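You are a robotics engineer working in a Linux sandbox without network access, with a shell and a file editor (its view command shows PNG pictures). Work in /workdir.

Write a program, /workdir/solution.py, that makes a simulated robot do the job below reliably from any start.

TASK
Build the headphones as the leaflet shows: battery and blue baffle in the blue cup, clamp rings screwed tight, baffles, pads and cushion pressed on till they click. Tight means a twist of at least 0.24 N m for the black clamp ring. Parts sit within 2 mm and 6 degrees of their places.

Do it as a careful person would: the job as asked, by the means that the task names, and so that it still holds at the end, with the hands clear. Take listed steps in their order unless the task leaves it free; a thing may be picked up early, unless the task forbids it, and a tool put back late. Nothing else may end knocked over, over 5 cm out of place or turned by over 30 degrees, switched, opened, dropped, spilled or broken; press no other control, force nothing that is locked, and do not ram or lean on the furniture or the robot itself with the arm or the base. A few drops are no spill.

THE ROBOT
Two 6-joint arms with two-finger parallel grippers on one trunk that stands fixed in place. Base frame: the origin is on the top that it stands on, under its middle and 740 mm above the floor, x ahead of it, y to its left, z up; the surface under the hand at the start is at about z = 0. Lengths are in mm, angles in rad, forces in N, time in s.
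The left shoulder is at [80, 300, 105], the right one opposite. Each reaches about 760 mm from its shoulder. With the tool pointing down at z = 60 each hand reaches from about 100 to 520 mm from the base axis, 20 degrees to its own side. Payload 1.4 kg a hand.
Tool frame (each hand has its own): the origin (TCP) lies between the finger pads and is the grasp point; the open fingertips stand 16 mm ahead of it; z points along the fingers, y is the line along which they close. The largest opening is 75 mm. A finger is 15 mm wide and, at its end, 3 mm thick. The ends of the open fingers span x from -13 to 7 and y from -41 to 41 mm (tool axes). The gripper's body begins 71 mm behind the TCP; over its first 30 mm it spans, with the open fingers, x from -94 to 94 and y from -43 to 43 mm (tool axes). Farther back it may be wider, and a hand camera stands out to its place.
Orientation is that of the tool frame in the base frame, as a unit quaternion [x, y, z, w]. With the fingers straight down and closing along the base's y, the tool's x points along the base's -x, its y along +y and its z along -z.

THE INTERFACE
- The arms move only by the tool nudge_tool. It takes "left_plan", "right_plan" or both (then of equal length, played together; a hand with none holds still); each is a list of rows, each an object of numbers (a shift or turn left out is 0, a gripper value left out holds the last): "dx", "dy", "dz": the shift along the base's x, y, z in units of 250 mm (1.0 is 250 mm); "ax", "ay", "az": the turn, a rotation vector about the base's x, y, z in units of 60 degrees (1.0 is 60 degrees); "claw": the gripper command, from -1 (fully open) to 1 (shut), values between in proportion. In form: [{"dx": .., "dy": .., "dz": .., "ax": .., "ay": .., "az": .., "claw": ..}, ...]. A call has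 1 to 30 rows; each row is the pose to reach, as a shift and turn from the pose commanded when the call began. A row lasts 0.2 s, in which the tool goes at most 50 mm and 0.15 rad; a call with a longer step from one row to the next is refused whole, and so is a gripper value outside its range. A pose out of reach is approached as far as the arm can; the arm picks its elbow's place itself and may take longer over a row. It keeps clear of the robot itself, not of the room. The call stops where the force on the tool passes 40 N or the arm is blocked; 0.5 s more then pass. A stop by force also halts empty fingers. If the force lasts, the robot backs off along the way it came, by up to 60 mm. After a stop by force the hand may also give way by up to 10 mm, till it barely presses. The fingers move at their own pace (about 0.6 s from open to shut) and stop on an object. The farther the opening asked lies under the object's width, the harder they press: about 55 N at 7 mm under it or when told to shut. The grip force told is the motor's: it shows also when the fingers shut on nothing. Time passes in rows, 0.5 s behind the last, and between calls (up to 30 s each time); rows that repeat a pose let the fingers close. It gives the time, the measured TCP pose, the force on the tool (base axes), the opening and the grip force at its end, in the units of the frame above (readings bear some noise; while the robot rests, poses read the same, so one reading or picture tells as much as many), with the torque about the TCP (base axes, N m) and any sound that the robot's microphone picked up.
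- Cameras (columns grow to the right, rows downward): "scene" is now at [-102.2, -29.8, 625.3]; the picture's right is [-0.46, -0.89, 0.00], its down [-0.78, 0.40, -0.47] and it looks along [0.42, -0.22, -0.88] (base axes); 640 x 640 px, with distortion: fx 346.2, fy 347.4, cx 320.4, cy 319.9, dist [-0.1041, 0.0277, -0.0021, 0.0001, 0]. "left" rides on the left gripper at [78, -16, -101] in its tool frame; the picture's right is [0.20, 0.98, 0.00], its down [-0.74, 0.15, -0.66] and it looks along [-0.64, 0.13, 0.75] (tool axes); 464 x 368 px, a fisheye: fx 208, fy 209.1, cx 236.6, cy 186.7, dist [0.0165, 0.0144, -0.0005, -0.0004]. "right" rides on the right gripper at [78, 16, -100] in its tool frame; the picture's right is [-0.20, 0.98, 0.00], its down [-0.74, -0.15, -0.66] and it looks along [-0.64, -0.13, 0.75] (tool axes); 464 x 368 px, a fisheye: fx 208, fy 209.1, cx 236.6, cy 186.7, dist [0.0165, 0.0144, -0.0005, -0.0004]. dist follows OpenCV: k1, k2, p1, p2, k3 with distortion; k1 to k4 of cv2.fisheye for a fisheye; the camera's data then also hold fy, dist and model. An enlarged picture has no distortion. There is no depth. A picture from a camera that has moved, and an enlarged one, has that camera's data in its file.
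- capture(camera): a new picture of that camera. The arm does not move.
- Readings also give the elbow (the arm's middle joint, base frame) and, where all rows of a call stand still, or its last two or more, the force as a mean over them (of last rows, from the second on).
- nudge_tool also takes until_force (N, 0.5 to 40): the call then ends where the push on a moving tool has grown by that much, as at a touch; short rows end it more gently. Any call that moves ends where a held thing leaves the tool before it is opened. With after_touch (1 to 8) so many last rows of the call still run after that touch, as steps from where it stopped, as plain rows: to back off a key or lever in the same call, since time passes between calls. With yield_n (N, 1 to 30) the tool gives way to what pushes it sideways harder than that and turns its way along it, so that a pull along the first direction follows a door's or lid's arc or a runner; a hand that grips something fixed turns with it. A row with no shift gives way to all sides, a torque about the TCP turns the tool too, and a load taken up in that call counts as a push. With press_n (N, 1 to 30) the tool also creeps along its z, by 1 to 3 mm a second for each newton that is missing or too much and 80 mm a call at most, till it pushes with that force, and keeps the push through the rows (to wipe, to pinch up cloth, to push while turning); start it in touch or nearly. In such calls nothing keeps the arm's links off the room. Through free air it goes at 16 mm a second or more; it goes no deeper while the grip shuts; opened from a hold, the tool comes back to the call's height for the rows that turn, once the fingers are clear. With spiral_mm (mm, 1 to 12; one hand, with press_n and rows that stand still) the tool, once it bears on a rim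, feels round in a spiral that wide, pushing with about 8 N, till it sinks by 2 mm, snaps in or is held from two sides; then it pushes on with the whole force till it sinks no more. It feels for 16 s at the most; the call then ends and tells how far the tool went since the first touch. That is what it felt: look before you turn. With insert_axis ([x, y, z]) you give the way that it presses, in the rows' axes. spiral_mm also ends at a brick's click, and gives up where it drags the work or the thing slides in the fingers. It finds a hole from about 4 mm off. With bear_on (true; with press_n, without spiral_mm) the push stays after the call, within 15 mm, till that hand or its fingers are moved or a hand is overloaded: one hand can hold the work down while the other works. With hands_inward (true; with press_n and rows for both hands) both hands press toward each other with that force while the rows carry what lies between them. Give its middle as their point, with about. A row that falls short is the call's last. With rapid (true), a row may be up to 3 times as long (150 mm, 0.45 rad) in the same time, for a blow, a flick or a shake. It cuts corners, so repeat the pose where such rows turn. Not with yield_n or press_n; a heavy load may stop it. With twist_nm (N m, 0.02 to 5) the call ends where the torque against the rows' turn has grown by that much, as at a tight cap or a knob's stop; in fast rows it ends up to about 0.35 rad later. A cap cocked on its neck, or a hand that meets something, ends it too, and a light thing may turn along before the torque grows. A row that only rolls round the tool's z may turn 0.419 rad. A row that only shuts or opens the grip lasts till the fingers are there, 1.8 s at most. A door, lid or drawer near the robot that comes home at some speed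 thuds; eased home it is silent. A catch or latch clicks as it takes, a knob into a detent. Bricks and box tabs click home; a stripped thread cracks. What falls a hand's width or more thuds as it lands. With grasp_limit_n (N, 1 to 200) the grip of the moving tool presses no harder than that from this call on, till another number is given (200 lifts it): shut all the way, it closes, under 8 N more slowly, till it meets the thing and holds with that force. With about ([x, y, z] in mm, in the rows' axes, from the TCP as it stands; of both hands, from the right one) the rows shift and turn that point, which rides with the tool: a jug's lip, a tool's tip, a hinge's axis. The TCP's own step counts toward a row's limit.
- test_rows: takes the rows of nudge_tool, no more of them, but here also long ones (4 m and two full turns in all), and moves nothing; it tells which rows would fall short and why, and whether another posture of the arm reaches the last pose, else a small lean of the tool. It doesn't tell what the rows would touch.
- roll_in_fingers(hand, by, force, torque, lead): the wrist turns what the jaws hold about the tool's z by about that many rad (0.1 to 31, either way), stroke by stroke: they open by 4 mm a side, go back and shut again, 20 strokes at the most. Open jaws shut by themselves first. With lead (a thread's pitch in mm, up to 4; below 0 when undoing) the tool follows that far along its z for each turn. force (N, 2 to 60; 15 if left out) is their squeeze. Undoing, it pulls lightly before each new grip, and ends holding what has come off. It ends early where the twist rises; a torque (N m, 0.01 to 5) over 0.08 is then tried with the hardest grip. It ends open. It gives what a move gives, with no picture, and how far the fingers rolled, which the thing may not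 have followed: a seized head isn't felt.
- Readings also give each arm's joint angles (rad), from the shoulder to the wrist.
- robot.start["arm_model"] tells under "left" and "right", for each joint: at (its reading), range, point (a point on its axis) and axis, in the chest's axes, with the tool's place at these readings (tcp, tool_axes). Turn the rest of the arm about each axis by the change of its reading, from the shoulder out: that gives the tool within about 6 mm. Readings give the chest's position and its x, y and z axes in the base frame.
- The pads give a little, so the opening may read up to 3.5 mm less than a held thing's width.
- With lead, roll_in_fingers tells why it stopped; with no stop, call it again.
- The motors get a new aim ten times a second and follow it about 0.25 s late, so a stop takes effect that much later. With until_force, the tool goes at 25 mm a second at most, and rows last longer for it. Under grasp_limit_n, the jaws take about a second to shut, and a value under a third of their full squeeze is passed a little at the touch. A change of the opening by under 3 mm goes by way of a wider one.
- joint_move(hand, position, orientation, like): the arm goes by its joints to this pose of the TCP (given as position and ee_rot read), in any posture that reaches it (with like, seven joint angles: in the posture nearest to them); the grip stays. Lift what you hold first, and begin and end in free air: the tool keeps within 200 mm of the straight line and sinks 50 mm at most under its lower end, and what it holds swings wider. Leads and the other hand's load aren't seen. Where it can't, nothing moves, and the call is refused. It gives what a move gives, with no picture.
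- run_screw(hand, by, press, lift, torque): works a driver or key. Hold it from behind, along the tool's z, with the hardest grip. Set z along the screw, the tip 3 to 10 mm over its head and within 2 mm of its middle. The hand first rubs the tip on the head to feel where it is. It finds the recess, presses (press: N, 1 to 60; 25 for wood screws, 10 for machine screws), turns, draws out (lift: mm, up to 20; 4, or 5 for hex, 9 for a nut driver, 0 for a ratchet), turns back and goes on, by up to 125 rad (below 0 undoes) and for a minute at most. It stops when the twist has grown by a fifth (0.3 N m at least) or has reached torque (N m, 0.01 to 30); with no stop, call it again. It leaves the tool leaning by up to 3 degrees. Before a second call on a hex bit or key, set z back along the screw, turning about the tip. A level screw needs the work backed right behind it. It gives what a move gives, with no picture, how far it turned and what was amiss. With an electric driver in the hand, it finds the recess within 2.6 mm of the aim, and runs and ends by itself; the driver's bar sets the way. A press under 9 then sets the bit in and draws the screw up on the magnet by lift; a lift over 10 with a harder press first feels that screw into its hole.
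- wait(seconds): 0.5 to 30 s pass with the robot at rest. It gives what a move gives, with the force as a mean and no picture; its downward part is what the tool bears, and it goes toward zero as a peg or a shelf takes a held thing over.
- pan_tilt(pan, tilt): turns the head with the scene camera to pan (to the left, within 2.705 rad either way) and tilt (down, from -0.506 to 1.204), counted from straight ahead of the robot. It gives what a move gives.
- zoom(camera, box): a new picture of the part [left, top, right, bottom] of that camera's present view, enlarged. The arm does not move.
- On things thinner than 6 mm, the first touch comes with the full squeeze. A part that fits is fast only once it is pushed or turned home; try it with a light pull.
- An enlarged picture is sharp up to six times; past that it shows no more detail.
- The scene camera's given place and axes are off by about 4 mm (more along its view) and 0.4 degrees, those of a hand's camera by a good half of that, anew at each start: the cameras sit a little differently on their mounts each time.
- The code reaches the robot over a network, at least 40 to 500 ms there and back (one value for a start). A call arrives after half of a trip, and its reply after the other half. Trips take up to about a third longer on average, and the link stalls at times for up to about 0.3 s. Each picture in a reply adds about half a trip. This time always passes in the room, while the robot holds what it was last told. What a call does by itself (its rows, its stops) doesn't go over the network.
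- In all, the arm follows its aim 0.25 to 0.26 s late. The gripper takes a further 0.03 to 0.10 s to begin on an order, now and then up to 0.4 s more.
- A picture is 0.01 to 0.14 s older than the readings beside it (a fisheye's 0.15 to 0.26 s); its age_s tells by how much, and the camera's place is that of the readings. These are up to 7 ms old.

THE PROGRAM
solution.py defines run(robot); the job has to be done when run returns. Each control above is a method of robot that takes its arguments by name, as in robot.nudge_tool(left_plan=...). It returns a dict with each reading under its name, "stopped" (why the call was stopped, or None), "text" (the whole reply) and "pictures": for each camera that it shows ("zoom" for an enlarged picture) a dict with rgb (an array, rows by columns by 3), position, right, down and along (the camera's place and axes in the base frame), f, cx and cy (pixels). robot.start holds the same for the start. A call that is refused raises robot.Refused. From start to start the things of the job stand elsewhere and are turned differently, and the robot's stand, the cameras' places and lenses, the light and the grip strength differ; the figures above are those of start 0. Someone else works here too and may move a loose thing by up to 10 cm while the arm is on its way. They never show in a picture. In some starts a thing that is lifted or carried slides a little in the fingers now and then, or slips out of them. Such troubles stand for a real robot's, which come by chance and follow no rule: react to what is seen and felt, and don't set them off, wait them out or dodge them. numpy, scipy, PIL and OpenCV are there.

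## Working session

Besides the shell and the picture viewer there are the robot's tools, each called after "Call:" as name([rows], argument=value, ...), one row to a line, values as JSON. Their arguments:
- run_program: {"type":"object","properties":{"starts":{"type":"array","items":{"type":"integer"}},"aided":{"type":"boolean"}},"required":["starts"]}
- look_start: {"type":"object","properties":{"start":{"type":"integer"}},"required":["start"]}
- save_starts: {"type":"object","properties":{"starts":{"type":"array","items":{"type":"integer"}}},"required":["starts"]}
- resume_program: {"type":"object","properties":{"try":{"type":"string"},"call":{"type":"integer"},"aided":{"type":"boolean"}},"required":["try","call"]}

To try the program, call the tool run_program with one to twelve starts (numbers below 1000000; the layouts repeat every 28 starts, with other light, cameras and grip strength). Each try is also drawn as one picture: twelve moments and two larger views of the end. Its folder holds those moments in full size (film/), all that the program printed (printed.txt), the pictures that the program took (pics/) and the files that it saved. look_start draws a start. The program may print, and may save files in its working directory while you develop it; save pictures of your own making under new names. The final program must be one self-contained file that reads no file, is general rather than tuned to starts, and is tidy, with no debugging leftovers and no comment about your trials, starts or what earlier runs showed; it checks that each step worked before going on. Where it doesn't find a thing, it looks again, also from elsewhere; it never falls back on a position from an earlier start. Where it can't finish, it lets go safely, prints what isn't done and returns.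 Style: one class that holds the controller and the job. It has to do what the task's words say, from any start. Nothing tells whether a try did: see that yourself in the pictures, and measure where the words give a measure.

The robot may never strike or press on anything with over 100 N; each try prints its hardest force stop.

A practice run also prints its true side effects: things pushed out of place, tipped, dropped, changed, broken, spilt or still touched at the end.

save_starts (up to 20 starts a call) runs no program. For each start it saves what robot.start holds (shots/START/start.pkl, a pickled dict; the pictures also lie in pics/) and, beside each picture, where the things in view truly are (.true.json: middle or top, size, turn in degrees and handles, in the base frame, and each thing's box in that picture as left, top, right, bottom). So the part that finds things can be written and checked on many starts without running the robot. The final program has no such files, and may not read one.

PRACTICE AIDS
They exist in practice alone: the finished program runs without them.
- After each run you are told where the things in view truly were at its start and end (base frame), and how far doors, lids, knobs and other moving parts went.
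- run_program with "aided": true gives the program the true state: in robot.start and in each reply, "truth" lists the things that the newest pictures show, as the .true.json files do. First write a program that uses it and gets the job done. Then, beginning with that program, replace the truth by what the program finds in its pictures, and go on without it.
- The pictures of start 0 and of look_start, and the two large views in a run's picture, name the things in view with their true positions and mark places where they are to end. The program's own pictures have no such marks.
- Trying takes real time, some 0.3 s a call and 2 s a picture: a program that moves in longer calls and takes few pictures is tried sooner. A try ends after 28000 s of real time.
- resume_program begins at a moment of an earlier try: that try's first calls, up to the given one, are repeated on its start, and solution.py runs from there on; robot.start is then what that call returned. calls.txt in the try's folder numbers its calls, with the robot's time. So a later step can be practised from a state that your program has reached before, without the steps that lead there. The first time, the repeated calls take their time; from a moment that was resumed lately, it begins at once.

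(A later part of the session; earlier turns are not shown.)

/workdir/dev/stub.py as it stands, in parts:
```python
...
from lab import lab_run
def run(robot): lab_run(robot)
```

```bash
cd /workdir; sed 's/lab_run(robot)$/lab_run(robot,0)/' dev/stub.py > solution.py; cat solution.py; cat src/25_parts.py; du -sh runs; df -h /workdir | tail -1
```

```text
import os,sys; os.environ['OMP_NUM_THREADS']=os.environ['OPENBLAS_NUM_THREADS']='1'; sys.path.insert(0,'/workdir/dev')
from lab import lab_run
def run(robot): lab_run(robot,0)
# ---------------------------------------------------------------- the kit, the board and the hand

BROWN, GOLD, GREEN, ORANGE = (1, 0, -1), (.5, .5, -1), (-1, 1, 0), (1, .3, -1.3)
WHITE, BLACK, GREY = (.6, .6, .6), (-.6, -.6, -.6), (0, 0, 0)
TINT = {'blue': (-1, 0, 1), 'red': (1, -.5, -.5)}

# The places where parts go, from the middle of the headphone frame on top of the board.
PLACES = {'blue': pose((-70, 66, 0)), 'red': pose((-70, -66, 0)), 'band': pose((115.2, 0, 0))}
BOARD_TOP = 12
OVER = np.array([0, 0, 25.])                                # the point of a place that a camera is aimed at
ROUND = 24                                                  # the turns of a round part that are tried


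def cup_shape(tint):
    return shape(hoop((37, 39.9), (21.6, 22.2), tint, TOP), hoop((37.1, 44), (3, 21.5), BLACK, None),
                 hoop((40, 41.9), (21, 30), BLACK, None), hoop((41.2, 41.9), (21, 31), BLACK, OUTER_TOP),
                 hoop((41.9, 43), (25, 31), WHITE, None), hoop((42, 46.05), (17, 25.6), WHITE, OUTER_TOP),
                 hoop((45, 46.1), (20, 23.6), tint, (1, 0, -1)), hoop(38, (0, 3.1), BLACK, None))


def baffle_shape(tint):
    return shape(hoop((19, 40), (1.3, 3.2), tint, OUTER), hoop((20.45, 23.5), (2, 10.1), tint, TOP),
                 hoop((17.95, 21), (.1, 8), tint, (-1, 0, 0)))


def frame_shape(models):
    return shape(*[solid for place in PLACES for solid in shifted(models[place], PLACES[place][:3, 3])])


BARE = {'blue': cup_shape(TINT['blue']), 'red': cup_shape(TINT['red']),
        'band': shape(hoop((78.3, 82.1), (0, 27.8), WHITE, TOP, span=1.2, at=(-80.3, 0)))}
CLAMP = [hoop((17.5, 26.2), (40.2, 42.2), BLACK, (-1, 0, 0)), hoop(17.45, (38, 40.25), WHITE, None)]
POCKET = shape(*[block((x - .9, x + .9), (-20.3, 20.3), (3, 5.5), edges=None) for x in (-14.4, 14.4)],
               *[block((-15.3, 15.3), (y - .9, y + .9), (3, 5.5), edges=None) for y in (-19.4, 19.4)],
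               *[hoop(2, (3, 18), edges=None, at=(x, y)) for x in (-18, 18) for y in (-18, 18)])
GROUND = shape(block((-168, 152), (-400, 400), (-12, 0), edges=None),
               *[hoop(22.5, (-12, 4), edges=None, at=(-50, y)) for y in (-288, 288)])
FIXTURES = shape(*[hoop((46, 62), (0, 22), edges=None, at=(-70, y)) for y in (-66, 66)],
                 *[block((-24, 62), (y - 12, y + 12), (0, 28), edges=None) for y in (-72, 72)],
                 *[hoop(24, (0, 8), edges=None, at=(-130, y)) for y in (-280, 280)],
                 block((127, 134), (-336, -304), (0, 6), edges=None))
ROOM = shape(block((-900, 900), (-900, -600), (-12, 900), edges=None),
             block((-20, 900), (645, 900), (-12, 900), edges=None))
TRUNK = shape(*[block((34, 86), (y - 99, y + 99), (-99, 59), edges=None) for y in (-300, 300)],
              block((-150, 30), (-30, 30), (-9, 600), edges=None))
LEAFLET, LEAFLET_AT = shape(block((0, 99), (-214, 214), (0, 300), edges=None)), pose((173, 0, -12), (0, .47, 0))


def kind(model, colour, girth, seat, entry, grips, symmetry=ROUND, seat_yaw=0., play=1.7, clicks=False, leans=None,
         proud=0.):
    """colour: its logarithm against the board's, girth mm from the middle; seat: the height of its place over the
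    board; entry: how far above that it meets the rim it has to pass; grips: (pose of the point between the
    fingertips, whose y they close along; width gripped); symmetry: in how many turns it is the same; play: how far
    aside it may sit; leans: the angles about its y at which it lies still, each with the angle at which to let it go
    so that it rights itself by a step; proud: how far it is screwed down."""
    points = skin(model)
    low, high = points.min(0), points.max(0)
    return Record(model=model, colour=np.array(colour), girth=girth, seat=pose((0, 0, seat), (0, 0, seat_yaw)),
                  entry=entry, grips=grips, symmetry=symmetry, clicks=clicks, leans=leans or {0: 0}, skin=points,
                  middle=(low + high) / 2, radius=(high - low)[:2].max() / 2, slim=(high - low)[:2].min() / 2,
                  height=high[2], play=play, proud=proud)


def symmetries(kind, fineness=1):
    count = kind.symmetry * (fineness if kind.symmetry == ROUND else 1)
    return np.array([yaw(2 * pi * k / count) for k in range(count)])


def aligned(kind, T, other):
    """Of the poses in which a part is the same as in T, that nearest to another pose."""
    R, step = inv(T) @ other, 2 * pi / kind.symmetry
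    angle = np.arctan2(R[1, 0] - R[0, 1], R[0, 0] + R[1, 1])
    return T @ yaw(angle if kind.symmetry == ROUND else round(angle / step) * step)


def nearest_lean(kind, T):
    """The lean of a part at rest that is nearest to a pose, and how near."""
    gap, lean = min((tilt(T @ pose(turn=(0, -lean, 0))), lean) for lean in kind.leans)
    return lean, gap


def middle(part):
    return carry(part.pose, part.kind.middle)


def across(widths, height):
    """Grips through the middle of a part: along its y, then each a quarter turn on."""
    return [(pose((0, 0, height)) @ yaw(k * pi / 2), width) for k, width in enumerate(widths)]


def mid_arc(radius, height, side, width):
    """Grips from one side at the middle of the cushion's arc; anywhere else it would swing in the fingers."""
    return [(pose((radius - 80.3, 0, height), (0, side, 0)) @ yaw(turn), width) for turn in (pi / 2, -pi / 2)]


# The straight strokes of "LI-PO 3.7 V / 850 mAh" on the battery, whose shiny edges alone are no sure guide.
LETTERS = [(-168, 73, -169, 28), (-159, 22, -133, 21), (-115, 71, -115, 22), (-61, 22, -60, 69), (-52, 71, -34, 70),
           (-52, 41, -34, 42), (12, 71, 30, 71), (12, 21, 30, 22), (43, 54, 42, 36), (161, 71, 188, 70),
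           (188, 64, 171, 26), (234, 69, 249, 26), (260, 28, 274, 71), (-117, -25, -99, -25), (-117, -75, -99, -76),
           (-67, -25, -42, -23), (-24, -38, -24, -62), (4, -38, 4, -62), (52, -40, 52, -75), (106, -44, 107, -77),
           (129, -75, 143, -32), (156, -32, 171, -75), (194, -24, 194, -77), (223, -46, 224, -77)]
ARC = dict(span=.584, at=(-80.3, 0))
KINDS = {
    'battery': kind(shape(block((-17.88, 17.95), (-12.96, 12.96), (.3, 8.5), rho=1.1),
                          block((-17.9, -12.74), (-12.98, 12.98), (.28, 8.52), ORANGE, None, 1.1),
                          block((-17, -12.74), (-12, 12), (8, 8.53), ORANGE, OUTER_TOP),
                          pitch=1.2, label=stroke_samples(LETTERS, 8.6)),
                    (.58, .57, .56), 6, 3.1, 2.4, across((26, 36, 26, 36), 5), 1, -pi / 2, 1.1),
    'module': kind(shape(block((-18, 18), (-13.05, 13.05), (0, 2.4), GREEN, rho=1.1),
                         block((-12, 12), (-12, 12), (1.4, 9.2), GOLD, rho=1.1)),
                   (.36, .18, -.57), 7, 3.1, 2.4, across((24, 24), 5.2), 2, -pi / 2, 1.1),
    'felt': kind(shape(hoop(22, (0, 7.8), GOLD, rho=1.1), hoop(22.01, (5, 6.7), GOLD, OUTER_TOP)),
                 (.58, .5, .19), 12, 12.1, 6, across([44], 3)),
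    'blue baffle': kind(baffle_shape(TINT['blue']), (-.5, -.11, .34), 26, 22.2, 9, across([47], 4.8), clicks=True),
    'red baffle': kind(baffle_shape(TINT['red']), (.4, -.6, -.72), 26, 22.2, 9, across([47], 4.8), clicks=True),
    'driver': kind(shape(hoop(18.25, (9, 14.3), GOLD, TOP), hoop((18.35, 19.4), (9, 15.45), GREY, INNER_TOP, .2),
                         hoop((18.27, 20), (6.3, 14), GREY, None), hoop(15, (0, 9), GOLD, None)),
                   (.27, .01, -.85), 10, 23.6, 3, across([40], 11)),
    'grille': kind(shape(hoop(22.1, (0, 5.3))), (.37, .34, .27), 12, 34.9, 5, across([45], 0) + across([45], 1.3)),
    'ring': kind(shape(hoop((24, 26.8), (0, 14.2), edges=(1, 0, -1)), hoop((17.5, 26.2), (14, 15.1), edges=TOP)),
                 (-.9, -.9, -.93), 22, 27.1, 13, across([54], 5), play=2.5, proud=3.4),
    'pad': kind(shape(hoop((29.2, 47.15), (5.8, 29.7), BROWN, rho=7.6), hoop((38, 45.7), (7.7, 16), BROWN, None),
                      hoop((43.5, 45.8), (0, 7.7), edges=OUTER)),
                (.12, -.28, -.61), 38, 26, 7, [(pose((0, y, 18.5)), 19) for y in (38.2, -38.2)], clicks=True),
    'cushion': kind(shape(hoop((67.3, 78.2), (0, 30.5), BROWN, rho=2.6, **ARC),
                          hoop((83.5, 86.5), (7.9, 31), BROWN, rho=1.2, **ARC),
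                          hoop((76.5, 86.45), (28.3, 31), BROWN, rho=1.1, **ARC)),
                    (.01, -.38, -.73), 7, 0, 20, mid_arc(76.9, 19, 0, 20) + mid_arc(76.9, 18, pi, 20)
                    + mid_arc(73.1, 15.5, -pi / 2, 31) + mid_arc(71.5, 15.5, pi / 2, 31),
                    1, clicks=True, leans={0: 0, .73: 0, pi / 2: .96, -pi / 2: -.5, pi: 2.2}),
}

CUP = Record(colour=np.full(3, -1.2), girth=27, radius=52)
TABLE = np.array([.45, .42, .33])                           # its colour against the board's

STEPS = [('battery', 'blue'), ('module', 'red'), ('felt', 'red'), ('felt', 'blue'), ('blue baffle', 'blue'),
         ('red baffle', 'red'), ('driver', 'red'), ('driver', 'blue'), ('grille', 'blue'), ('grille', 'red'),
         ('ring', 'red'), ('screw', 'red'), ('ring', 'blue'), ('screw', 'blue'), ('pad', 'blue'), ('pad', 'red'),
         ('cushion', 'band')]
RUN_TWIST, PROOF_TWIST = .4, .35                            # N m; both well over the 0.24 that is tight

TIP = np.array([.5, 0, 16])                                 # the middle between the fingertips, in tool axes
RISE = 40                                                   # from how far above a grip is approached
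HOPELESS = 100
SKEWS = (0, 0), (-.25, 0), (.25, 0), (0, -11), (0, 11)      # cants of the open fingers, and shifts to one side
DETOURS = sorted(product((0, 50, 100, 160, -80, -160), (0, 70, 140, -40), (0, -110, 110)), key=norm)
HAND_BODY = np.array([*product((-90, -40, 15), (-43, 0, 43), (-71, -100)), *product((62, 96), (-28, 28), (-85, -148)),
                      *product((-74, -14), (-30, 30), (-150, -200, -260))], float)
# The open right hand as balls: x, y, z, radius, and how far each moves in y while the fingers shut.
HAND_BALLS = np.array([(-1, 37, -4, 21, -37), (1, -39, -1, 17, 37), (-37, 45, -43, 24, -19), (4, 61, -53, 13, -19),
                       (-3, -55, -53, 21, 19), (-82, 60, -67, 18, 0), (-75, -53, -68, 26, 0), (-31, -13, -97, 52, 0),
                       (67, 17, -114, 27, 0), (85, 19, -135, 27, 0)], float)
TIP_OUTLINE = np.array([(5.9, 6, -1.3), (5.95, 2.9, 15.7), (5.95, 0, 15.7), (-4.85, 0, 15.7), (-16.5, 0, 2.7)])


def claw(opening):
    return float(1 - np.clip(opening, 0, 75) / 37.5)


def grip_pose(grip, pitch):
    """Pose of the tool at a grip, leaning by pitch about the closing line.  The fingers' lowest corner is at the
    grip's height, and near its middle."""
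    aside = np.clip(8 * pitch, -3, 3)
    return grip @ pose((0, 0, (5.5 - abs(aside)) * abs(np.sin(pitch))), (0, pi - pitch, 0)) @ pose(-TIP - [aside, 0, 0])


def backed_off(T, distance):
    """Tool poses moved up, square to the closing line."""
    T = T.copy()
    T[..., :3, 3] += distance * unit([0, 0, 1] - T[..., :3, 1] * T[..., 2:3, 1])
    return T


def finger_section(h):
    """A finger's range in x, and its thickness, h above its tip."""
    return -5 - .88 * h, 6 + .12 * h, np.maximum(3 + .18 * h, .5 * h - 2.5)


def hand_distance(points, opening):
    """About the distance of points, given in tool axes, from the fingers and the gripper's body."""
    x, y, h = points[..., 0], abs(points[..., 1]) - opening / 2, TIP[2] - points[..., 2]
    back, front, thickness = finger_section(h)
    fingers = np.max([(back - x) * .75, x - front, -y, y - thickness, -h], 0)
    return np.minimum(fingers, np.maximum(75 - h, x - 15))


def hand_points(opening):
    """Points on the fingers, the gripper's body, the camera and the wrist, in tool axes."""
    points = list(product((-90, -40, 15), (-opening / 2 - 25, opening / 2 + 25), [-60]))
    points += product([-92], (-28, -14, 14, 28), [-71])
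    for h in 0, 3, 7, 12, 18, 26, 36, 50, 63:
        back, front, thickness = finger_section(h)
        points += [(x, side * (opening / 2 + y), TIP[2] - h) for x in np.linspace(back, front, 3 + h // 8)
                   for y in (0, thickness) for side in (1, -1)]
    return np.vstack([points, HAND_BODY])


def tip_outline(opening):
    """Outline rows of both fingertips, in tool axes."""
    rows = []
    for side in 1, -1:
        corners = (TIP_OUTLINE + [0, opening / 2, 0]) * [1, side, 1]
        for a, b, count in zip(corners[:-1], corners[1:], (14, 3, 8, 12)):
            rows += [np.r_[p, unit(a - b) * side, unit(np.array(BLACK))] for p in np.linspace(a, b, count + 2)[1:-1]]
    return np.array(rows)


3.1G	runs
/dev/vda        252G  5.4G   76G   7% /
```

Call:
run_program(starts=[153,108,95,89,86,100,110,141,158,165], aided=true)

```text
start 153: the program ran to its end; ended at 213 s after 78 calls; force stops 0; side effects: none; picture: runs/044_start153/film.png
truly, at the start (base frame, mm): pouch battery middle [228.0, 215.0, 17.0], turned -86.0 degrees; radio module middle [140.0, 129.0, 5.0], turned -147.0 degrees; felt disc middle [419.0, 453.0, 16.0], turned 153.0 degrees; steel grille middle [308.0, 353.0, 19.0], turned -90.0 degrees; felt disc middle [276.0, -128.0, 16.0], turned 148.0 degrees; gold driver middle [168.0, 32.0, 8.0], turned -15.0 degrees; steel grille middle [308.0, -223.0, 19.0], turned -90.0 degrees; blue baffle middle [318.0, 253.0, 18.0], turned -90.0 degrees; black clamp ring middle [158.0, 208.0, 8.0], turned 53.0 degrees; brown ear pad middle [434.0, 255.0, 27.0], turned -90.0 degrees; red baffle middle [596.0, -258.0, 6.0], turned -63.0 degrees; black clamp ring middle [174.0, -131.0, 15.0], turned 45.0 degrees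; brown ear pad middle [434.0, -125.0, 27.0], turned -90.0 degrees; headband cushion middle [441.0, -294.0, 28.0], turned -100.0 degrees; headphone frame middle [358.0, 65.0, 28.0], turned -90.0 degrees; grey work board middle [350.0, 65.0, 16.0], turned -90.0 degrees
truly, at the end (base frame, mm): pouch battery middle [228.0, 215.0, 17.0], turned -86.0 degrees; felt disc middle [419.0, 453.0, 16.0], turned 153.0 degrees; steel grille middle [308.0, 353.0, 19.0], turned -90.0 degrees; felt disc middle [276.0, -128.0, 16.0], turned 148.0 degrees; steel grille middle [308.0, -223.0, 19.0], turned -90.0 degrees; blue baffle middle [318.0, 253.0, 18.0], turned -90.0 degrees; brown ear pad middle [434.0, 255.0, 27.0], turned -90.0 degrees; red baffle middle [596.0, -258.0, 6.0], turned -63.0 degrees; black clamp ring middle [174.0, -131.0, 15.0], turned 45.0 degrees; brown ear pad middle [434.0, -125.0, 27.0], turned -90.0 degrees; headband cushion middle [441.0, -294.0, 28.0], turned -100.0 degrees; headphone frame middle [358.0, 65.0, 28.0], turned -90.0 degrees
Gave up, as stop_at.  Not done: battery (blue), module (red), felt (red), felt (blue), blue baffle (blue), red baffle (red), driver (red), driver (blue), grille (blue), grille (red), ring (red), screw (red), ring (blue), screw (blue), pad (blue), pad (red), cushion (band)

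start 108: the program ran to its end; ended at 123 s after 61 calls; force stops 0; side effects: none; picture: runs/044_start108/film.png
truly, at the start (base frame, mm): pouch battery middle [228.0, 215.0, 17.0], turned -86.0 degrees; radio module middle [308.0, -106.0, 17.0], turned -53.0 degrees; gold driver middle [278.0, 419.0, 20.0], turned -66.0 degrees; steel grille middle [308.0, 353.0, 19.0], turned -90.0 degrees; felt disc middle [6.0, -148.0, 4.0], turned 17.0 degrees; gold driver middle [540.0, -197.0, 8.0], turned 30.0 degrees; steel grille middle [308.0, -223.0, 19.0], turned -90.0 degrees; blue baffle middle [130.0, 177.0, 6.0], turned 164.0 degrees; black clamp ring middle [454.0, 398.0, 20.0], turned -41.0 degrees; brown ear pad middle [434.0, 255.0, 27.0], turned -90.0 degrees; red baffle middle [176.0, 52.0, 14.0], turned 178.0 degrees; black clamp ring middle [140.0, -121.0, 8.0], turned 69.0 degrees; brown ear pad middle [367.0, -346.0, 25.0], turned 143.0 degrees; headband cushion middle [226.0, -322.0, 28.0], turned -66.0 degrees; headphone frame middle [358.0, 65.0, 28.0], turned -90.0 degrees; grey work board middle [350.0, 65.0, 16.0], turned -90.0 degrees
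truly, at the end (base frame, mm): pouch battery middle [228.0, 215.0, 17.0], turned -86.0 degrees; radio module middle [308.0, -106.0, 17.0], turned -53.0 degrees; gold driver middle [278.0, 419.0, 20.0], turned -66.0 degrees; steel grille middle [308.0, 353.0, 19.0], turned -90.0 degrees; felt disc middle [6.0, -148.0, 4.0], turned 17.0 degrees; gold driver middle [540.0, -197.0, 8.0], turned 30.0 degrees; steel grille middle [308.0, -223.0, 19.0], turned -90.0 degrees; blue baffle middle [130.0, 177.0, 6.0], turned 164.0 degrees; black clamp ring middle [454.0, 398.0, 20.0], turned -41.0 degrees; brown ear pad middle [434.0, 255.0, 27.0], turned -90.0 degrees; red baffle middle [176.0, 52.0, 14.0], turned 178.0 degrees; brown ear pad middle [367.0, -346.0, 25.0], turned 143.0 degrees; headband cushion middle [226.0, -322.0, 28.0], turned -66.0 degrees; headphone frame middle [358.0, 65.0, 28.0], turned -90.0 degrees; grey work board middle [350.0, 65.0, 16.0], turned -90.0 degrees
Gave up, as stop_at.  Not done: battery (blue), module (red), felt (red), felt (blue), blue baffle (blue), red baffle (red), driver (red), driver (blue), grille (blue), grille (red), ring (red), screw (red), ring (blue), screw (blue), pad (blue), pad (red), cushion (band)

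start 95: the program ran to its end; ended at 160 s after 64 calls; force stops 0; side effects: none; picture: runs/044_start95/film.png
truly, at the start (base frame, mm): pouch battery middle [228.0, -85.0, 17.0], turned -86.0 degrees; radio module middle [422.0, -529.0, 17.0], turned -116.0 degrees; felt disc middle [181.0, -322.0, 12.0], turned -71.0 degrees; gold driver middle [132.0, -171.0, 8.0], turned -10.0 degrees; steel grille middle [308.0, 53.0, 19.0], turned -90.0 degrees; felt disc middle [232.0, -461.0, 16.0], turned -90.0 degrees; gold driver middle [228.0, -607.0, 20.0], turned 5.0 degrees; steel grille middle [308.0, -523.0, 19.0], turned -90.0 degrees; blue baffle middle [264.0, 160.0, 18.0], turned -9.0 degrees; black clamp ring middle [182.0, 48.0, 17.0], turned -93.0 degrees; brown ear pad middle [457.0, -31.0, 27.0], turned 5.0 degrees; red baffle middle [345.0, -429.0, 18.0], turned -154.0 degrees; black clamp ring middle [149.0, -532.0, 8.0], turned 41.0 degrees; brown ear pad middle [365.0, -648.0, 24.0], turned -1.0 degrees; headband cushion middle [540.0, -599.0, 17.0], turned 9.0 degrees; headphone frame middle [358.0, -235.0, 28.0], turned -90.0 degrees
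truly, at the end (base frame, mm): pouch battery middle [228.0, -85.0, 17.0], turned -86.0 degrees; radio module middle [422.0, -529.0, 17.0], turned -116.0 degrees; felt disc middle [181.0, -322.0, 12.0], turned -71.0 degrees; gold driver middle [132.0, -171.0, 8.0], turned -10.0 degrees; steel grille middle [308.0, 53.0, 19.0], turned -90.0 degrees; felt disc middle [232.0, -461.0, 16.0], turned -90.0 degrees; gold driver middle [228.0, -607.0, 20.0], turned 5.0 degrees; steel grille middle [308.0, -523.0, 19.0], turned -90.0 degrees; blue baffle middle [264.0, 160.0, 18.0], turned -9.0 degrees; black clamp ring middle [182.0, 48.0, 17.0], turned -93.0 degrees; brown ear pad middle [457.0, -31.0, 27.0], turned 5.0 degrees; red baffle middle [345.0, -429.0, 18.0], turned -154.0 degrees; black clamp ring middle [149.0, -532.0, 8.0], turned 41.0 degrees; brown ear pad middle [365.0, -648.0, 24.0], turned -1.0 degrees; headband cushion middle [540.0, -599.0, 17.0], turned 9.0 degrees; headphone frame middle [358.0, -235.0, 28.0], turned -90.0 degrees
Gave up, as stop_at.  Not done: battery (blue), module (red), felt (red), felt (blue), blue baffle (blue), red baffle (red), driver (red), driver (blue), grille (blue), grille (red), ring (red), screw (red), ring (blue), screw (blue), pad (blue), pad (red), cushion (band)

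start 89: the program ran to its end; ended at 136 s after 65 calls; force stops 0; side effects: none; picture: runs/044_start89/film.png
truly, at the start (base frame, mm): radio module middle [257.0, -15.0, 17.0], turned 45.0 degrees; felt disc middle [29.0, 566.0, 4.0], turned 98.0 degrees; gold driver middle [129.0, 210.0, 13.0], turned 119.0 degrees; steel grille middle [258.0, 503.0, 19.0], turned -90.0 degrees; felt disc middle [276.0, -182.0, 16.0], turned -21.0 degrees; gold driver middle [369.0, -124.0, 20.0], turned -27.0 degrees; steel grille middle [258.0, -73.0, 19.0], turned -90.0 degrees; blue baffle middle [268.0, 403.0, 18.0], turned -90.0 degrees; black clamp ring middle [208.0, 608.0, 20.0], turned -124.0 degrees; brown ear pad middle [384.0, 405.0, 27.0], turned -90.0 degrees; red baffle middle [-11.0, 142.0, 6.0], turned 109.0 degrees; black clamp ring middle [498.0, -159.0, 8.0], turned -29.0 degrees; brown ear pad middle [384.0, 25.0, 27.0], turned -90.0 degrees; headband cushion middle [492.0, -94.0, 17.0], turned 149.0 degrees; grey work board middle [300.0, 215.0, 16.0], turned -90.0 degrees; headphone frame middle [308.0, 215.0, 28.0], turned -90.0 degrees
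truly, at the end (base frame, mm): pouch battery middle [178.0, 365.0, 17.0], turned -86.0 degrees; radio module middle [257.0, -15.0, 17.0], turned 45.0 degrees; felt disc middle [29.0, 566.0, 4.0], turned 98.0 degrees; steel grille middle [258.0, 503.0, 19.0], turned -90.0 degrees; felt disc middle [276.0, -182.0, 16.0], turned -21.0 degrees; gold driver middle [369.0, -124.0, 20.0], turned -27.0 degrees; steel grille middle [258.0, -73.0, 19.0], turned -90.0 degrees; blue baffle middle [268.0, 403.0, 18.0], turned -90.0 degrees; black clamp ring middle [208.0, 608.0, 20.0], turned -124.0 degrees; brown ear pad middle [384.0, 405.0, 27.0], turned -90.0 degrees; black clamp ring middle [498.0, -159.0, 8.0], turned -29.0 degrees; brown ear pad middle [384.0, 25.0, 27.0], turned -90.0 degrees; headband cushion middle [492.0, -94.0, 17.0], turned 149.0 degrees; headphone frame middle [308.0, 215.0, 28.0], turned -90.0 degrees; grey work board middle [300.0, 215.0, 16.0], turned -90.0 degrees
Gave up, as stop_at.  Not done: battery (blue), module (red), felt (red), felt (blue), blue baffle (blue), red baffle (red), driver (red), driver (blue), grille (blue), grille (red), ring (red), screw (red), ring (blue), screw (blue), pad (blue), pad (red), cushion (band)

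start 86: the program ran to its end; ended at 148 s after 61 calls; force stops 0; side effects: none; picture: runs/044_start86/film.png
truly, at the start (base frame, mm): pouch battery middle [228.0, 215.0, 17.0], turned -86.0 degrees; radio module middle [376.0, -297.0, 17.0], turned 75.0 degrees; felt disc middle [159.0, 228.0, 4.0], turned 141.0 degrees; gold driver middle [321.0, 276.0, 20.0], turned -94.0 degrees; steel grille middle [308.0, 353.0, 19.0], turned -90.0 degrees; felt disc middle [59.0, -142.0, 4.0], turned -51.0 degrees; gold driver middle [454.0, -211.0, 20.0], turned -102.0 degrees; steel grille middle [308.0, -223.0, 19.0], turned -90.0 degrees; blue baffle middle [171.0, 39.0, 14.0], turned -140.0 degrees; black clamp ring middle [429.0, 387.0, 20.0], turned -70.0 degrees; brown ear pad middle [424.0, 269.0, 27.0], turned 31.0 degrees; red baffle middle [234.0, -137.0, 18.0], turned -11.0 degrees; black clamp ring middle [537.0, -204.0, 14.0], turned -144.0 degrees; brown ear pad middle [481.0, -348.0, 23.0], turned -147.0 degrees; headband cushion middle [332.0, -354.0, 20.0], turned -128.0 degrees; headphone frame middle [358.0, 65.0, 28.0], turned -90.0 degrees
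truly, at the end (base frame, mm): pouch battery middle [228.0, 215.0, 17.0], turned -86.0 degrees; radio module middle [376.0, -297.0, 17.0], turned 75.0 degrees; felt disc middle [159.0, 228.0, 4.0], turned 141.0 degrees; gold driver middle [321.0, 276.0, 20.0], turned -94.0 degrees; steel grille middle [308.0, 353.0, 19.0], turned -90.0 degrees; felt disc middle [59.0, -142.0, 4.0], turned -51.0 degrees; gold driver middle [454.0, -211.0, 20.0], turned -102.0 degrees; steel grille middle [308.0, -223.0, 19.0], turned -90.0 degrees; blue baffle middle [171.0, 39.0, 14.0], turned -140.0 degrees; black clamp ring middle [429.0, 387.0, 20.0], turned -70.0 degrees; brown ear pad middle [424.0, 269.0, 27.0], turned 31.0 degrees; red baffle middle [234.0, -137.0, 18.0], turned -11.0 degrees; black clamp ring middle [537.0, -204.0, 14.0], turned -144.0 degrees; brown ear pad middle [481.0, -348.0, 23.0], turned -147.0 degrees; headband cushion middle [332.0, -354.0, 20.0], turned -128.0 degrees; headphone frame middle [358.0, 65.0, 28.0], turned -90.0 degrees
Gave up, as stop_at.  Not done: battery (blue), module (red), felt (red), felt (blue), blue baffle (blue), red baffle (red), driver (red), driver (blue), grille (blue), grille (red), ring (red), screw (red), ring (blue), screw (blue), pad (blue), pad (red), cushion (band)

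start 100: the program ran to its end; ended at 144 s after 68 calls; force stops 0; side effects: none; picture: runs/044_start100/film.png
truly, at the start (base frame, mm): pouch battery middle [228.0, 315.0, 17.0], turned -86.0 degrees; radio module middle [292.0, -232.0, 17.0], turned 46.0 degrees; felt disc middle [251.0, 560.0, 16.0], turned 90.0 degrees; steel grille middle [308.0, 453.0, 19.0], turned -90.0 degrees; felt disc middle [215.0, -207.0, 16.0], turned 74.0 degrees; gold driver middle [243.0, -32.0, 20.0], turned -127.0 degrees; steel grille middle [308.0, -123.0, 19.0], turned -90.0 degrees; blue baffle middle [147.0, 172.0, 6.0], turned 180.0 degrees; black clamp ring middle [498.0, 456.0, 20.0], turned -149.0 degrees; brown ear pad middle [368.0, 344.0, 27.0], turned 10.0 degrees; red baffle middle [138.0, -74.0, 6.0], turned -18.0 degrees; black clamp ring middle [357.0, -253.0, 15.0], turned -174.0 degrees; brown ear pad middle [434.0, -25.0, 27.0], turned -90.0 degrees; headband cushion middle [539.0, -225.0, 15.0], turned 93.0 degrees; headphone frame middle [358.0, 165.0, 28.0], turned -90.0 degrees; grey work board middle [350.0, 165.0, 16.0], turned -90.0 degrees
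truly, at the end (base frame, mm): pouch battery middle [228.0, 315.0, 17.0], turned -86.0 degrees; radio module middle [292.0, -232.0, 17.0], turned 46.0 degrees; felt disc middle [251.0, 560.0, 16.0], turned 90.0 degrees; gold driver middle [151.0, 409.0, 8.0], turned 128.0 degrees; steel grille middle [308.0, 453.0, 19.0], turned -90.0 degrees; felt disc middle [215.0, -207.0, 16.0], turned 74.0 degrees; gold driver middle [243.0, -32.0, 20.0], turned -127.0 degrees; steel grille middle [308.0, -123.0, 19.0], turned -90.0 degrees; black clamp ring middle [498.0, 456.0, 20.0], turned -149.0 degrees; brown ear pad middle [368.0, 344.0, 27.0], turned 10.0 degrees; red baffle middle [138.0, -74.0, 6.0], turned -18.0 degrees; black clamp ring middle [357.0, -253.0, 15.0], turned -174.0 degrees; brown ear pad middle [434.0, -25.0, 27.0], turned -90.0 degrees; headband cushion middle [539.0, -225.0, 15.0], turned 93.0 degrees
Gave up, as stop_at.  Not done: battery (blue), module (red), felt (red), felt (blue), blue baffle (blue), red baffle (red), driver (red), driver (blue), grille (blue), grille (red), ring (red), screw (red), ring (blue), screw (blue), pad (blue), pad (red), cushion (band)

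start 110: the program ran to its end; ended at 195 s after 86 calls; force stops 0; side effects: none; picture: runs/044_start110/film.png
truly, at the start (base frame, mm): pouch battery middle [228.0, 315.0, 17.0], turned -86.0 degrees; radio module middle [234.0, -56.0, 17.0], turned -123.0 degrees; felt disc middle [284.0, 538.0, 16.0], turned 35.0 degrees; gold driver middle [136.0, 442.0, 8.0], turned 49.0 degrees; steel grille middle [308.0, 453.0, 19.0], turned -90.0 degrees; felt disc middle [61.0, -116.0, 4.0], turned -57.0 degrees; gold driver middle [354.0, -228.0, 20.0], turned -65.0 degrees; steel grille middle [308.0, -123.0, 19.0], turned -90.0 degrees; blue baffle middle [308.0, 333.0, 18.0], turned 90.0 degrees; black clamp ring middle [180.0, 542.0, 16.0], turned -36.0 degrees; brown ear pad middle [435.0, 461.0, 27.0], turned 99.0 degrees; red baffle middle [242.0, -227.0, 18.0], turned -138.0 degrees; black clamp ring middle [165.0, -49.0, 14.0], turned 169.0 degrees; brown ear pad middle [137.0, 47.0, 15.0], turned -7.0 degrees; headband cushion middle [514.0, -245.0, 17.0], turned -128.0 degrees; headphone frame middle [358.0, 165.0, 28.0], turned -90.0 degrees
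truly, at the end (base frame, mm): pouch battery middle [228.0, 315.0, 17.0], turned -86.0 degrees; radio module middle [234.0, -56.0, 17.0], turned -123.0 degrees; felt disc middle [284.0, 538.0, 16.0], turned 35.0 degrees; steel grille middle [308.0, 453.0, 19.0], turned -90.0 degrees; gold driver middle [354.0, -228.0, 20.0], turned -65.0 degrees; steel grille middle [308.0, -123.0, 19.0], turned -90.0 degrees; blue baffle middle [308.0, 333.0, 18.0], turned 90.0 degrees; black clamp ring middle [180.0, 542.0, 16.0], turned -36.0 degrees; brown ear pad middle [435.0, 461.0, 27.0], turned 99.0 degrees; red baffle middle [242.0, -227.0, 18.0], turned -138.0 degrees; black clamp ring middle [165.0, -49.0, 14.0], turned 169.0 degrees; headband cushion middle [514.0, -245.0, 17.0], turned -128.0 degrees; headphone frame middle [358.0, 165.0, 28.0], turned -90.0 degrees
Gave up, as stop_at.  Not done: battery (blue), module (red), felt (red), felt (blue), blue baffle (blue), red baffle (red), driver (red), driver (blue), grille (blue), grille (red), ring (red), screw (red), ring (blue), screw (blue), pad (blue), pad (red), cushion (band)

start 141: the program ran to its end; ended at 169 s after 77 calls; force stops 0; side effects: none; picture: runs/044_start141/film.png
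truly, at the start (base frame, mm): pouch battery middle [178.0, 215.0, 17.0], turned -86.0 degrees; radio module middle [154.0, -13.0, 17.0], turned 163.0 degrees; felt disc middle [126.0, 67.0, 11.0], turned 17.0 degrees; gold driver middle [162.0, 457.0, 20.0], turned 62.0 degrees; steel grille middle [258.0, 353.0, 19.0], turned -90.0 degrees; felt disc middle [352.0, -332.0, 16.0], turned -66.0 degrees; gold driver middle [261.0, -323.0, 20.0], turned 28.0 degrees; steel grille middle [258.0, -223.0, 19.0], turned -90.0 degrees; blue baffle middle [268.0, 253.0, 18.0], turned -90.0 degrees; black clamp ring middle [357.0, 455.0, 20.0], turned 118.0 degrees; brown ear pad middle [409.0, 319.0, 27.0], turned 91.0 degrees; red baffle middle [141.0, -127.0, 18.0], turned 145.0 degrees; black clamp ring middle [506.0, -283.0, 8.0], turned 28.0 degrees; brown ear pad middle [384.0, -125.0, 27.0], turned -90.0 degrees; headband cushion middle [392.0, -253.0, 28.0], turned 30.0 degrees; grey work board middle [300.0, 65.0, 16.0], turned -90.0 degrees
truly, at the end (base frame, mm): pouch battery middle [178.0, 215.0, 17.0], turned -86.0 degrees; gold driver middle [162.0, 457.0, 20.0], turned 62.0 degrees; steel grille middle [258.0, 353.0, 19.0], turned -90.0 degrees; felt disc middle [352.0, -332.0, 16.0], turned -66.0 degrees; gold driver middle [261.0, -323.0, 20.0], turned 28.0 degrees; steel grille middle [258.0, -223.0, 19.0], turned -90.0 degrees; blue baffle middle [268.0, 253.0, 18.0], turned -90.0 degrees; black clamp ring middle [357.0, 455.0, 20.0], turned 118.0 degrees; brown ear pad middle [409.0, 319.0, 27.0], turned 91.0 degrees; red baffle middle [141.0, -127.0, 18.0], turned 145.0 degrees; black clamp ring middle [506.0, -283.0, 8.0], turned 28.0 degrees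; brown ear pad middle [384.0, -125.0, 27.0], turned -90.0 degrees; headband cushion middle [392.0, -253.0, 28.0], turned 30.0 degrees; headphone frame middle [308.0, 65.0, 28.0], turned -90.0 degrees; grey work board middle [300.0, 65.0, 16.0], turned -90.0 degrees
Gave up, as stop_at.  Not done: battery (blue), module (red), felt (red), felt (blue), blue baffle (blue), red baffle (red), driver (red), driver (blue), grille (blue), grille (red), ring (red), screw (red), ring (blue), screw (blue), pad (blue), pad (red), cushion (band)

start 158: the program ran to its end; ended at 155 s after 77 calls; force stops 0; side effects: none; picture: runs/044_start158/film.png
truly, at the start (base frame, mm): pouch battery middle [228.0, -85.0, 17.0], turned -86.0 degrees; radio module middle [116.0, -111.0, 5.0], turned 56.0 degrees; felt disc middle [178.0, -229.0, 12.0], turned -105.0 degrees; gold driver middle [276.0, 149.0, 20.0], turned 146.0 degrees; steel grille middle [308.0, 53.0, 19.0], turned -90.0 degrees; felt disc middle [436.0, -515.0, 16.0], turned 24.0 degrees; gold driver middle [134.0, -491.0, 8.0], turned 161.0 degrees; steel grille middle [308.0, -523.0, 19.0], turned -90.0 degrees; blue baffle middle [138.0, -9.0, 6.0], turned 54.0 degrees; black clamp ring middle [360.0, 147.0, 20.0], turned 139.0 degrees; brown ear pad middle [434.0, -45.0, 27.0], turned -90.0 degrees; red baffle middle [238.0, -634.0, 18.0], turned 163.0 degrees; black clamp ring middle [437.0, -607.0, 20.0], turned 82.0 degrees; brown ear pad middle [427.0, -412.0, 27.0], turned -1.0 degrees; headband cushion middle [499.0, -598.0, 28.0], turned 94.0 degrees; headphone frame middle [358.0, -235.0, 28.0], turned -90.0 degrees
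truly, at the end (base frame, mm): pouch battery middle [228.0, -85.0, 17.0], turned -86.0 degrees; felt disc middle [178.0, -229.0, 12.0], turned -105.0 degrees; gold driver middle [276.0, 149.0, 20.0], turned 146.0 degrees; steel grille middle [308.0, 53.0, 19.0], turned -90.0 degrees; felt disc middle [436.0, -515.0, 16.0], turned 24.0 degrees; gold driver middle [134.0, -491.0, 8.0], turned 161.0 degrees; steel grille middle [308.0, -523.0, 19.0], turned -90.0 degrees; blue baffle middle [138.0, -9.0, 6.0], turned 54.0 degrees; black clamp ring middle [360.0, 147.0, 20.0], turned 139.0 degrees; brown ear pad middle [434.0, -45.0, 27.0], turned -90.0 degrees; red baffle middle [238.0, -634.0, 18.0], turned 163.0 degrees; black clamp ring middle [437.0, -607.0, 20.0], turned 82.0 degrees; brown ear pad middle [427.0, -412.0, 27.0], turned -1.0 degrees; headband cushion middle [499.0, -598.0, 28.0], turned 94.0 degrees; headphone frame middle [358.0, -235.0, 28.0], turned -90.0 degrees; grey work board middle [350.0, -235.0, 16.0], turned -90.0 degrees
Gave up, as stop_at.  Not done: battery (blue), module (red), felt (red), felt (blue), blue baffle (blue), red baffle (red), driver (red), driver (blue), grille (blue), grille (red), ring (red), screw (red), ring (blue), screw (blue), pad (blue), pad (red), cushion (band)

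start 165: the program ran to its end; ended at 156 s after 73 calls; force stops 0; side effects: none; picture: runs/044_start165/film.png
truly, at the start (base frame, mm): pouch battery middle [228.0, 315.0, 17.0], turned -86.0 degrees; radio module middle [143.0, 38.0, 5.0], turned 129.0 degrees; felt disc middle [100.0, 153.0, 4.0], turned -40.0 degrees; gold driver middle [204.0, 518.0, 20.0], turned 28.0 degrees; steel grille middle [308.0, 453.0, 19.0], turned -90.0 degrees; felt disc middle [378.0, -253.0, 10.0], turned -71.0 degrees; gold driver middle [461.0, -151.0, 20.0], turned -109.0 degrees; steel grille middle [308.0, -123.0, 19.0], turned -90.0 degrees; blue baffle middle [318.0, 353.0, 18.0], turned -90.0 degrees; black clamp ring middle [427.0, 452.0, 20.0], turned 120.0 degrees; brown ear pad middle [434.0, 355.0, 27.0], turned -90.0 degrees; red baffle middle [87.0, -126.0, 6.0], turned 142.0 degrees; black clamp ring middle [249.0, -214.0, 20.0], turned -77.0 degrees; brown ear pad middle [431.0, -9.0, 27.0], turned -91.0 degrees; headband cushion middle [569.0, -123.0, 16.0], turned 11.0 degrees; headphone frame middle [358.0, 165.0, 28.0], turned -90.0 degrees
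truly, at the end (base frame, mm): pouch battery middle [228.0, 315.0, 17.0], turned -86.0 degrees; radio module middle [143.0, 38.0, 5.0], turned 129.0 degrees; gold driver middle [204.0, 518.0, 20.0], turned 28.0 degrees; steel grille middle [308.0, 453.0, 19.0], turned -90.0 degrees; felt disc middle [378.0, -253.0, 10.0], turned -71.0 degrees; steel grille middle [308.0, -123.0, 19.0], turned -90.0 degrees; blue baffle middle [318.0, 353.0, 18.0], turned -90.0 degrees; black clamp ring middle [427.0, 452.0, 20.0], turned 120.0 degrees; brown ear pad middle [434.0, 355.0, 27.0], turned -90.0 degrees; red baffle middle [87.0, -126.0, 6.0], turned 142.0 degrees; black clamp ring middle [249.0, -214.0, 20.0], turned -77.0 degrees; brown ear pad middle [431.0, -9.0, 27.0], turned -91.0 degrees; headband cushion middle [569.0, -123.0, 16.0], turned 11.0 degrees
Gave up, as stop_at.  Not done: battery (blue), module (red), felt (red), felt (blue), blue baffle (blue), red baffle (red), driver (red), driver (blue), grille (blue), grille (red), ring (red), screw (red), ring (blue), screw (blue), pad (blue), pad (red), cushion (band)
```

```bash
cd /workdir; for r in runs/044_*; do echo == $r; grep -E "fix|SETBACK|BUG|survey|fingers" $r/log.txt | awk '{ if ($3=="fix") printf "%s:%s:%s ", $4, substr($6,1,1), $7; else print "\n" $0 }' | cut -c1-220; echo; done
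```

```text
== runs/044_start100

[15 23] fingers left True [-3.24  0.41  5.48] 0.84
W:T:0.70 c:T:0.83 c:T:0.90 
[21 37] fingers left True [ 0.02 -0.04  0.1 ] 0.96
W:T:0.69 c:T:0.83 c:T:0.82 
[26 51] fingers left True [0. 0. 0.] 0.96
W:T:0.71 c:T:0.79 c:T:0.91 
[35 67] fingers right True [3.88 2.77 0.09] 0.69
W:T:0.82 c:T:0.91 c:T:0.95 
[41 73] fingers right True [-0.23 -0.22  0.84] 0.86
W:T:0.83 c:T:0.87 c:T:0.95 
[46 79] fingers right True [0. 0. 0.] 0.86
W:T:0.81 c:T:0.89 c:T:0.95 
[65 137] survey 9 views; missing {} []

== runs/044_start108

[15 22] fingers left True [-5.49 -0.97  3.25] 0.94
W:T:0.64 c:T:0.78 c:T:0.95 
[20 36] fingers left True [0. 0. 0.] 0.94
W:T:0.82 c:T:0.92 c:T:0.91 
[25 43] fingers left True [0. 0. 0.] 0.94
W:T:0.86 c:T:0.93 c:T:0.95 
[34 60] fingers right True [0.48 0.09 0.37] 0.84
W:T:0.87 c:T:0.91 c:T:0.94 
[40 67] fingers right True [0. 0. 0.] 0.84
W:T:0.85 c:T:0.93 c:T:0.96 
[46 75] fingers right True [ 0.01  0.11 -0.03] 0.86
W:T:0.87 c:T:0.94 c:T:0.97 
[60 87] survey 7 views; missing {} [('felt', 1.17)]

== runs/044_start110

[16 26] fingers left True [-1.22 -1.06 -0.34] 0.99
W:T:0.82 c:T:0.91 c:T:0.90 
[21 32] fingers left True [0. 0. 0.] 0.99
W:T:0.79 c:T:0.91 c:T:0.90 
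[26 39] fingers left True [0. 0. 0.] 0.99
W:T:0.80 c:T:0.89 c:T:0.95 
[35 56] fingers right True [ 6.13  0.67 -4.71] 0.73
W:T:0.82 c:T:0.92 c:T:0.91 
[41 68] fingers right True [ 0.04 -0.03  0.15] 0.84
W:T:0.83 c:T:0.87 c:T:0.95 
[47 74] fingers right True [ 0.01  0.04 -0.03] 0.97
W:T:0.83 c:T:0.88 c:T:0.94 
[83 182] survey 12 views; missing {'pad': 1} []

== runs/044_start141

[15 24] fingers left True [-0.28  0.4   1.16] 0.92
W:T:0.85 c:T:0.94 c:T:0.97 
[20 30] fingers left True [0. 0. 0.] 0.92
W:T:0.87 c:T:0.95 c:T:0.94 
[25 39] fingers left True [0. 0. 0.] 0.92
W:T:0.88 c:T:0.92 c:T:0.96 
[34 58] fingers right True [ 1.87 -1.67 -3.8 ] 0.80
W:T:0.71 c:T:0.81 c:T:0.87 
[40 65] fingers right True [-0.07 -0.06  0.04] 0.96
W:T:0.74 c:T:0.89 c:T:0.89 
[45 74] fingers right True [0. 0. 0.] 0.96
W:T:0.78 c:T:0.84 c:T:0.96 
[73 155] survey 10 views; missing {'module': 1} []

== runs/044_start153

[15 21] fingers left True [ 2.23 -1.03 -3.1 ] 0.82
W:T:0.87 c:T:0.94 c:T:0.96 
[21 26] fingers left True [-0.09  0.06  0.03] 0.96
W:T:0.87 c:T:0.95 c:T:0.95 
[26 34] fingers left True [0. 0. 0.] 0.96
W:T:0.85 c:T:0.93 c:T:0.96 
[35 49] fingers right True [ 4.77  2.56 -0.88] 0.66
W:T:0.59 c:T:0.65 c:T:0.82 
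[41 72] fingers right True [-0.01 -0.03  0.08] 0.72
W:T:0.61 c:T:0.68 c:T:0.88 
[47 96] fingers right True [-0.01  0.03  0.18] 0.89
W:T:0.57 c:T:0.67 c:T:0.81 
[74 199] survey 10 views; missing {'module': 1} []

== runs/044_start158

[15 19] fingers left True [-0.23  0.9  -0.85] 0.77
W:T:0.68 c:T:0.86 c:T:0.92 
[21 30] fingers left True [-0.05 -0.04  0.05] 0.96
W:T:0.70 c:T:0.90 c:T:0.96 
[26 40] fingers left True [0. 0. 0.] 0.96
W:T:0.71 c:T:0.77 c:T:0.95 
[34 58] fingers right True [ 2.7  -0.81  0.15] 0.95
W:T:0.82 c:T:0.90 c:T:0.96 
[39 62] fingers right True [0. 0. 0.] 0.95
W:T:0.82 c:T:0.93 c:T:0.94 
[44 68] fingers right True [0. 0. 0.] 0.95
W:T:0.81 c:T:0.87 c:T:0.97 
[73 141] survey 11 views; missing {} [('module', 1.16)]

== runs/044_start165

[15 25] fingers left True [ 0.46 -0.11 -2.75] 0.91
W:T:0.76 c:T:0.91 c:T:0.88 
[20 32] fingers left True [0. 0. 0.] 0.91
W:T:0.76 c:T:0.90 c:T:0.89 
[25 39] fingers left True [0. 0. 0.] 0.91
W:T:0.81 c:T:0.88 c:T:0.95 
[34 56] fingers right True [2.15 0.58 1.36] 0.91
W:T:0.71 c:T:0.84 c:T:0.92 
[39 65] fingers right True [0. 0. 0.] 0.91
W:T:0.72 c:T:0.81 c:T:0.95 
[44 72] fingers right True [0. 0. 0.] 0.91
W:T:0.74 c:T:0.80 c:T:0.92 
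[70 146] survey 10 views; missing {'module': 1} []

== runs/044_start86

[15 24] fingers left True [ 2.44  0.31 -1.61] 0.74
W:T:0.84 c:T:0.87 c:T:0.92 
[21 31] fingers left True [-0.13  0.05  0.29] 0.96
W:T:0.75 c:T:0.90 c:T:0.91 
[26 40] fingers left True [0. 0. 0.] 0.96
W:T:0.83 c:T:0.90 c:T:0.93 
[35 58] fingers right True [-0.87  0.13 -0.98] 0.80
W:T:0.66 c:T:0.63 c:T:0.89 
[41 83] fingers right True [0. 0. 0.] 0.80
W:T:0.60 c:T:0.79 c:T:0.95 
[47 92] fingers right True [0.03 0.02 0.04] 0.91
W:T:0.68 c:T:0.77 c:T:0.87 
[60 105] survey 7 views; missing {} []

== runs/044_start89

[16 24] fingers left True [-3.54 -0.01  6.9 ] 0.89
W:T:0.86 c:T:0.93 c:T:0.95 
[21 29] fingers left True [0. 0. 0.] 0.89
W:T:0.85 c:T:0.94 c:T:0.93 
[26 36] fingers left True [0. 0. 0.] 0.89
W:T:0.85 c:T:0.90 c:T:0.95 
[35 53] fingers right True [-0.42 -2.87 -1.02] 0.70
W:T:0.73 c:T:0.87 c:T:0.93 
[41 60] fingers right True [-0.07 -0.06  0.17] 0.95
W:T:0.66 c:T:0.80 c:T:0.91 
[46 73] fingers right True [0. 0. 0.] 0.95
W:T:0.69 c:T:0.74 c:T:0.92 
[62 129] survey 8 views; missing {} []

== runs/044_start95

[15 21] fingers left True [-0.57  0.75 -0.12] 0.75
W:T:0.66 c:T:0.78 c:T:0.89 
[21 34] fingers left True [-0.1   0.09  0.14] 0.92
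W:T:0.65 c:T:0.80 c:T:0.94 
[26 46] fingers left True [0. 0. 0.] 0.92
W:T:0.68 c:T:0.68 c:T:0.92 
[34 72] fingers right True [ 0.26  1.47 -2.33] 0.96
W:T:0.88 c:T:0.95 c:T:0.95 
[39 78] fingers right True [0. 0. 0.] 0.96
W:T:0.85 c:T:0.94 c:T:0.95 
[44 86] fingers right True [0. 0. 0.] 0.96
W:T:0.85 c:T:0.90 c:T:0.94 
[61 150] survey 8 views; missing {} [('ring', 1.39)]
```

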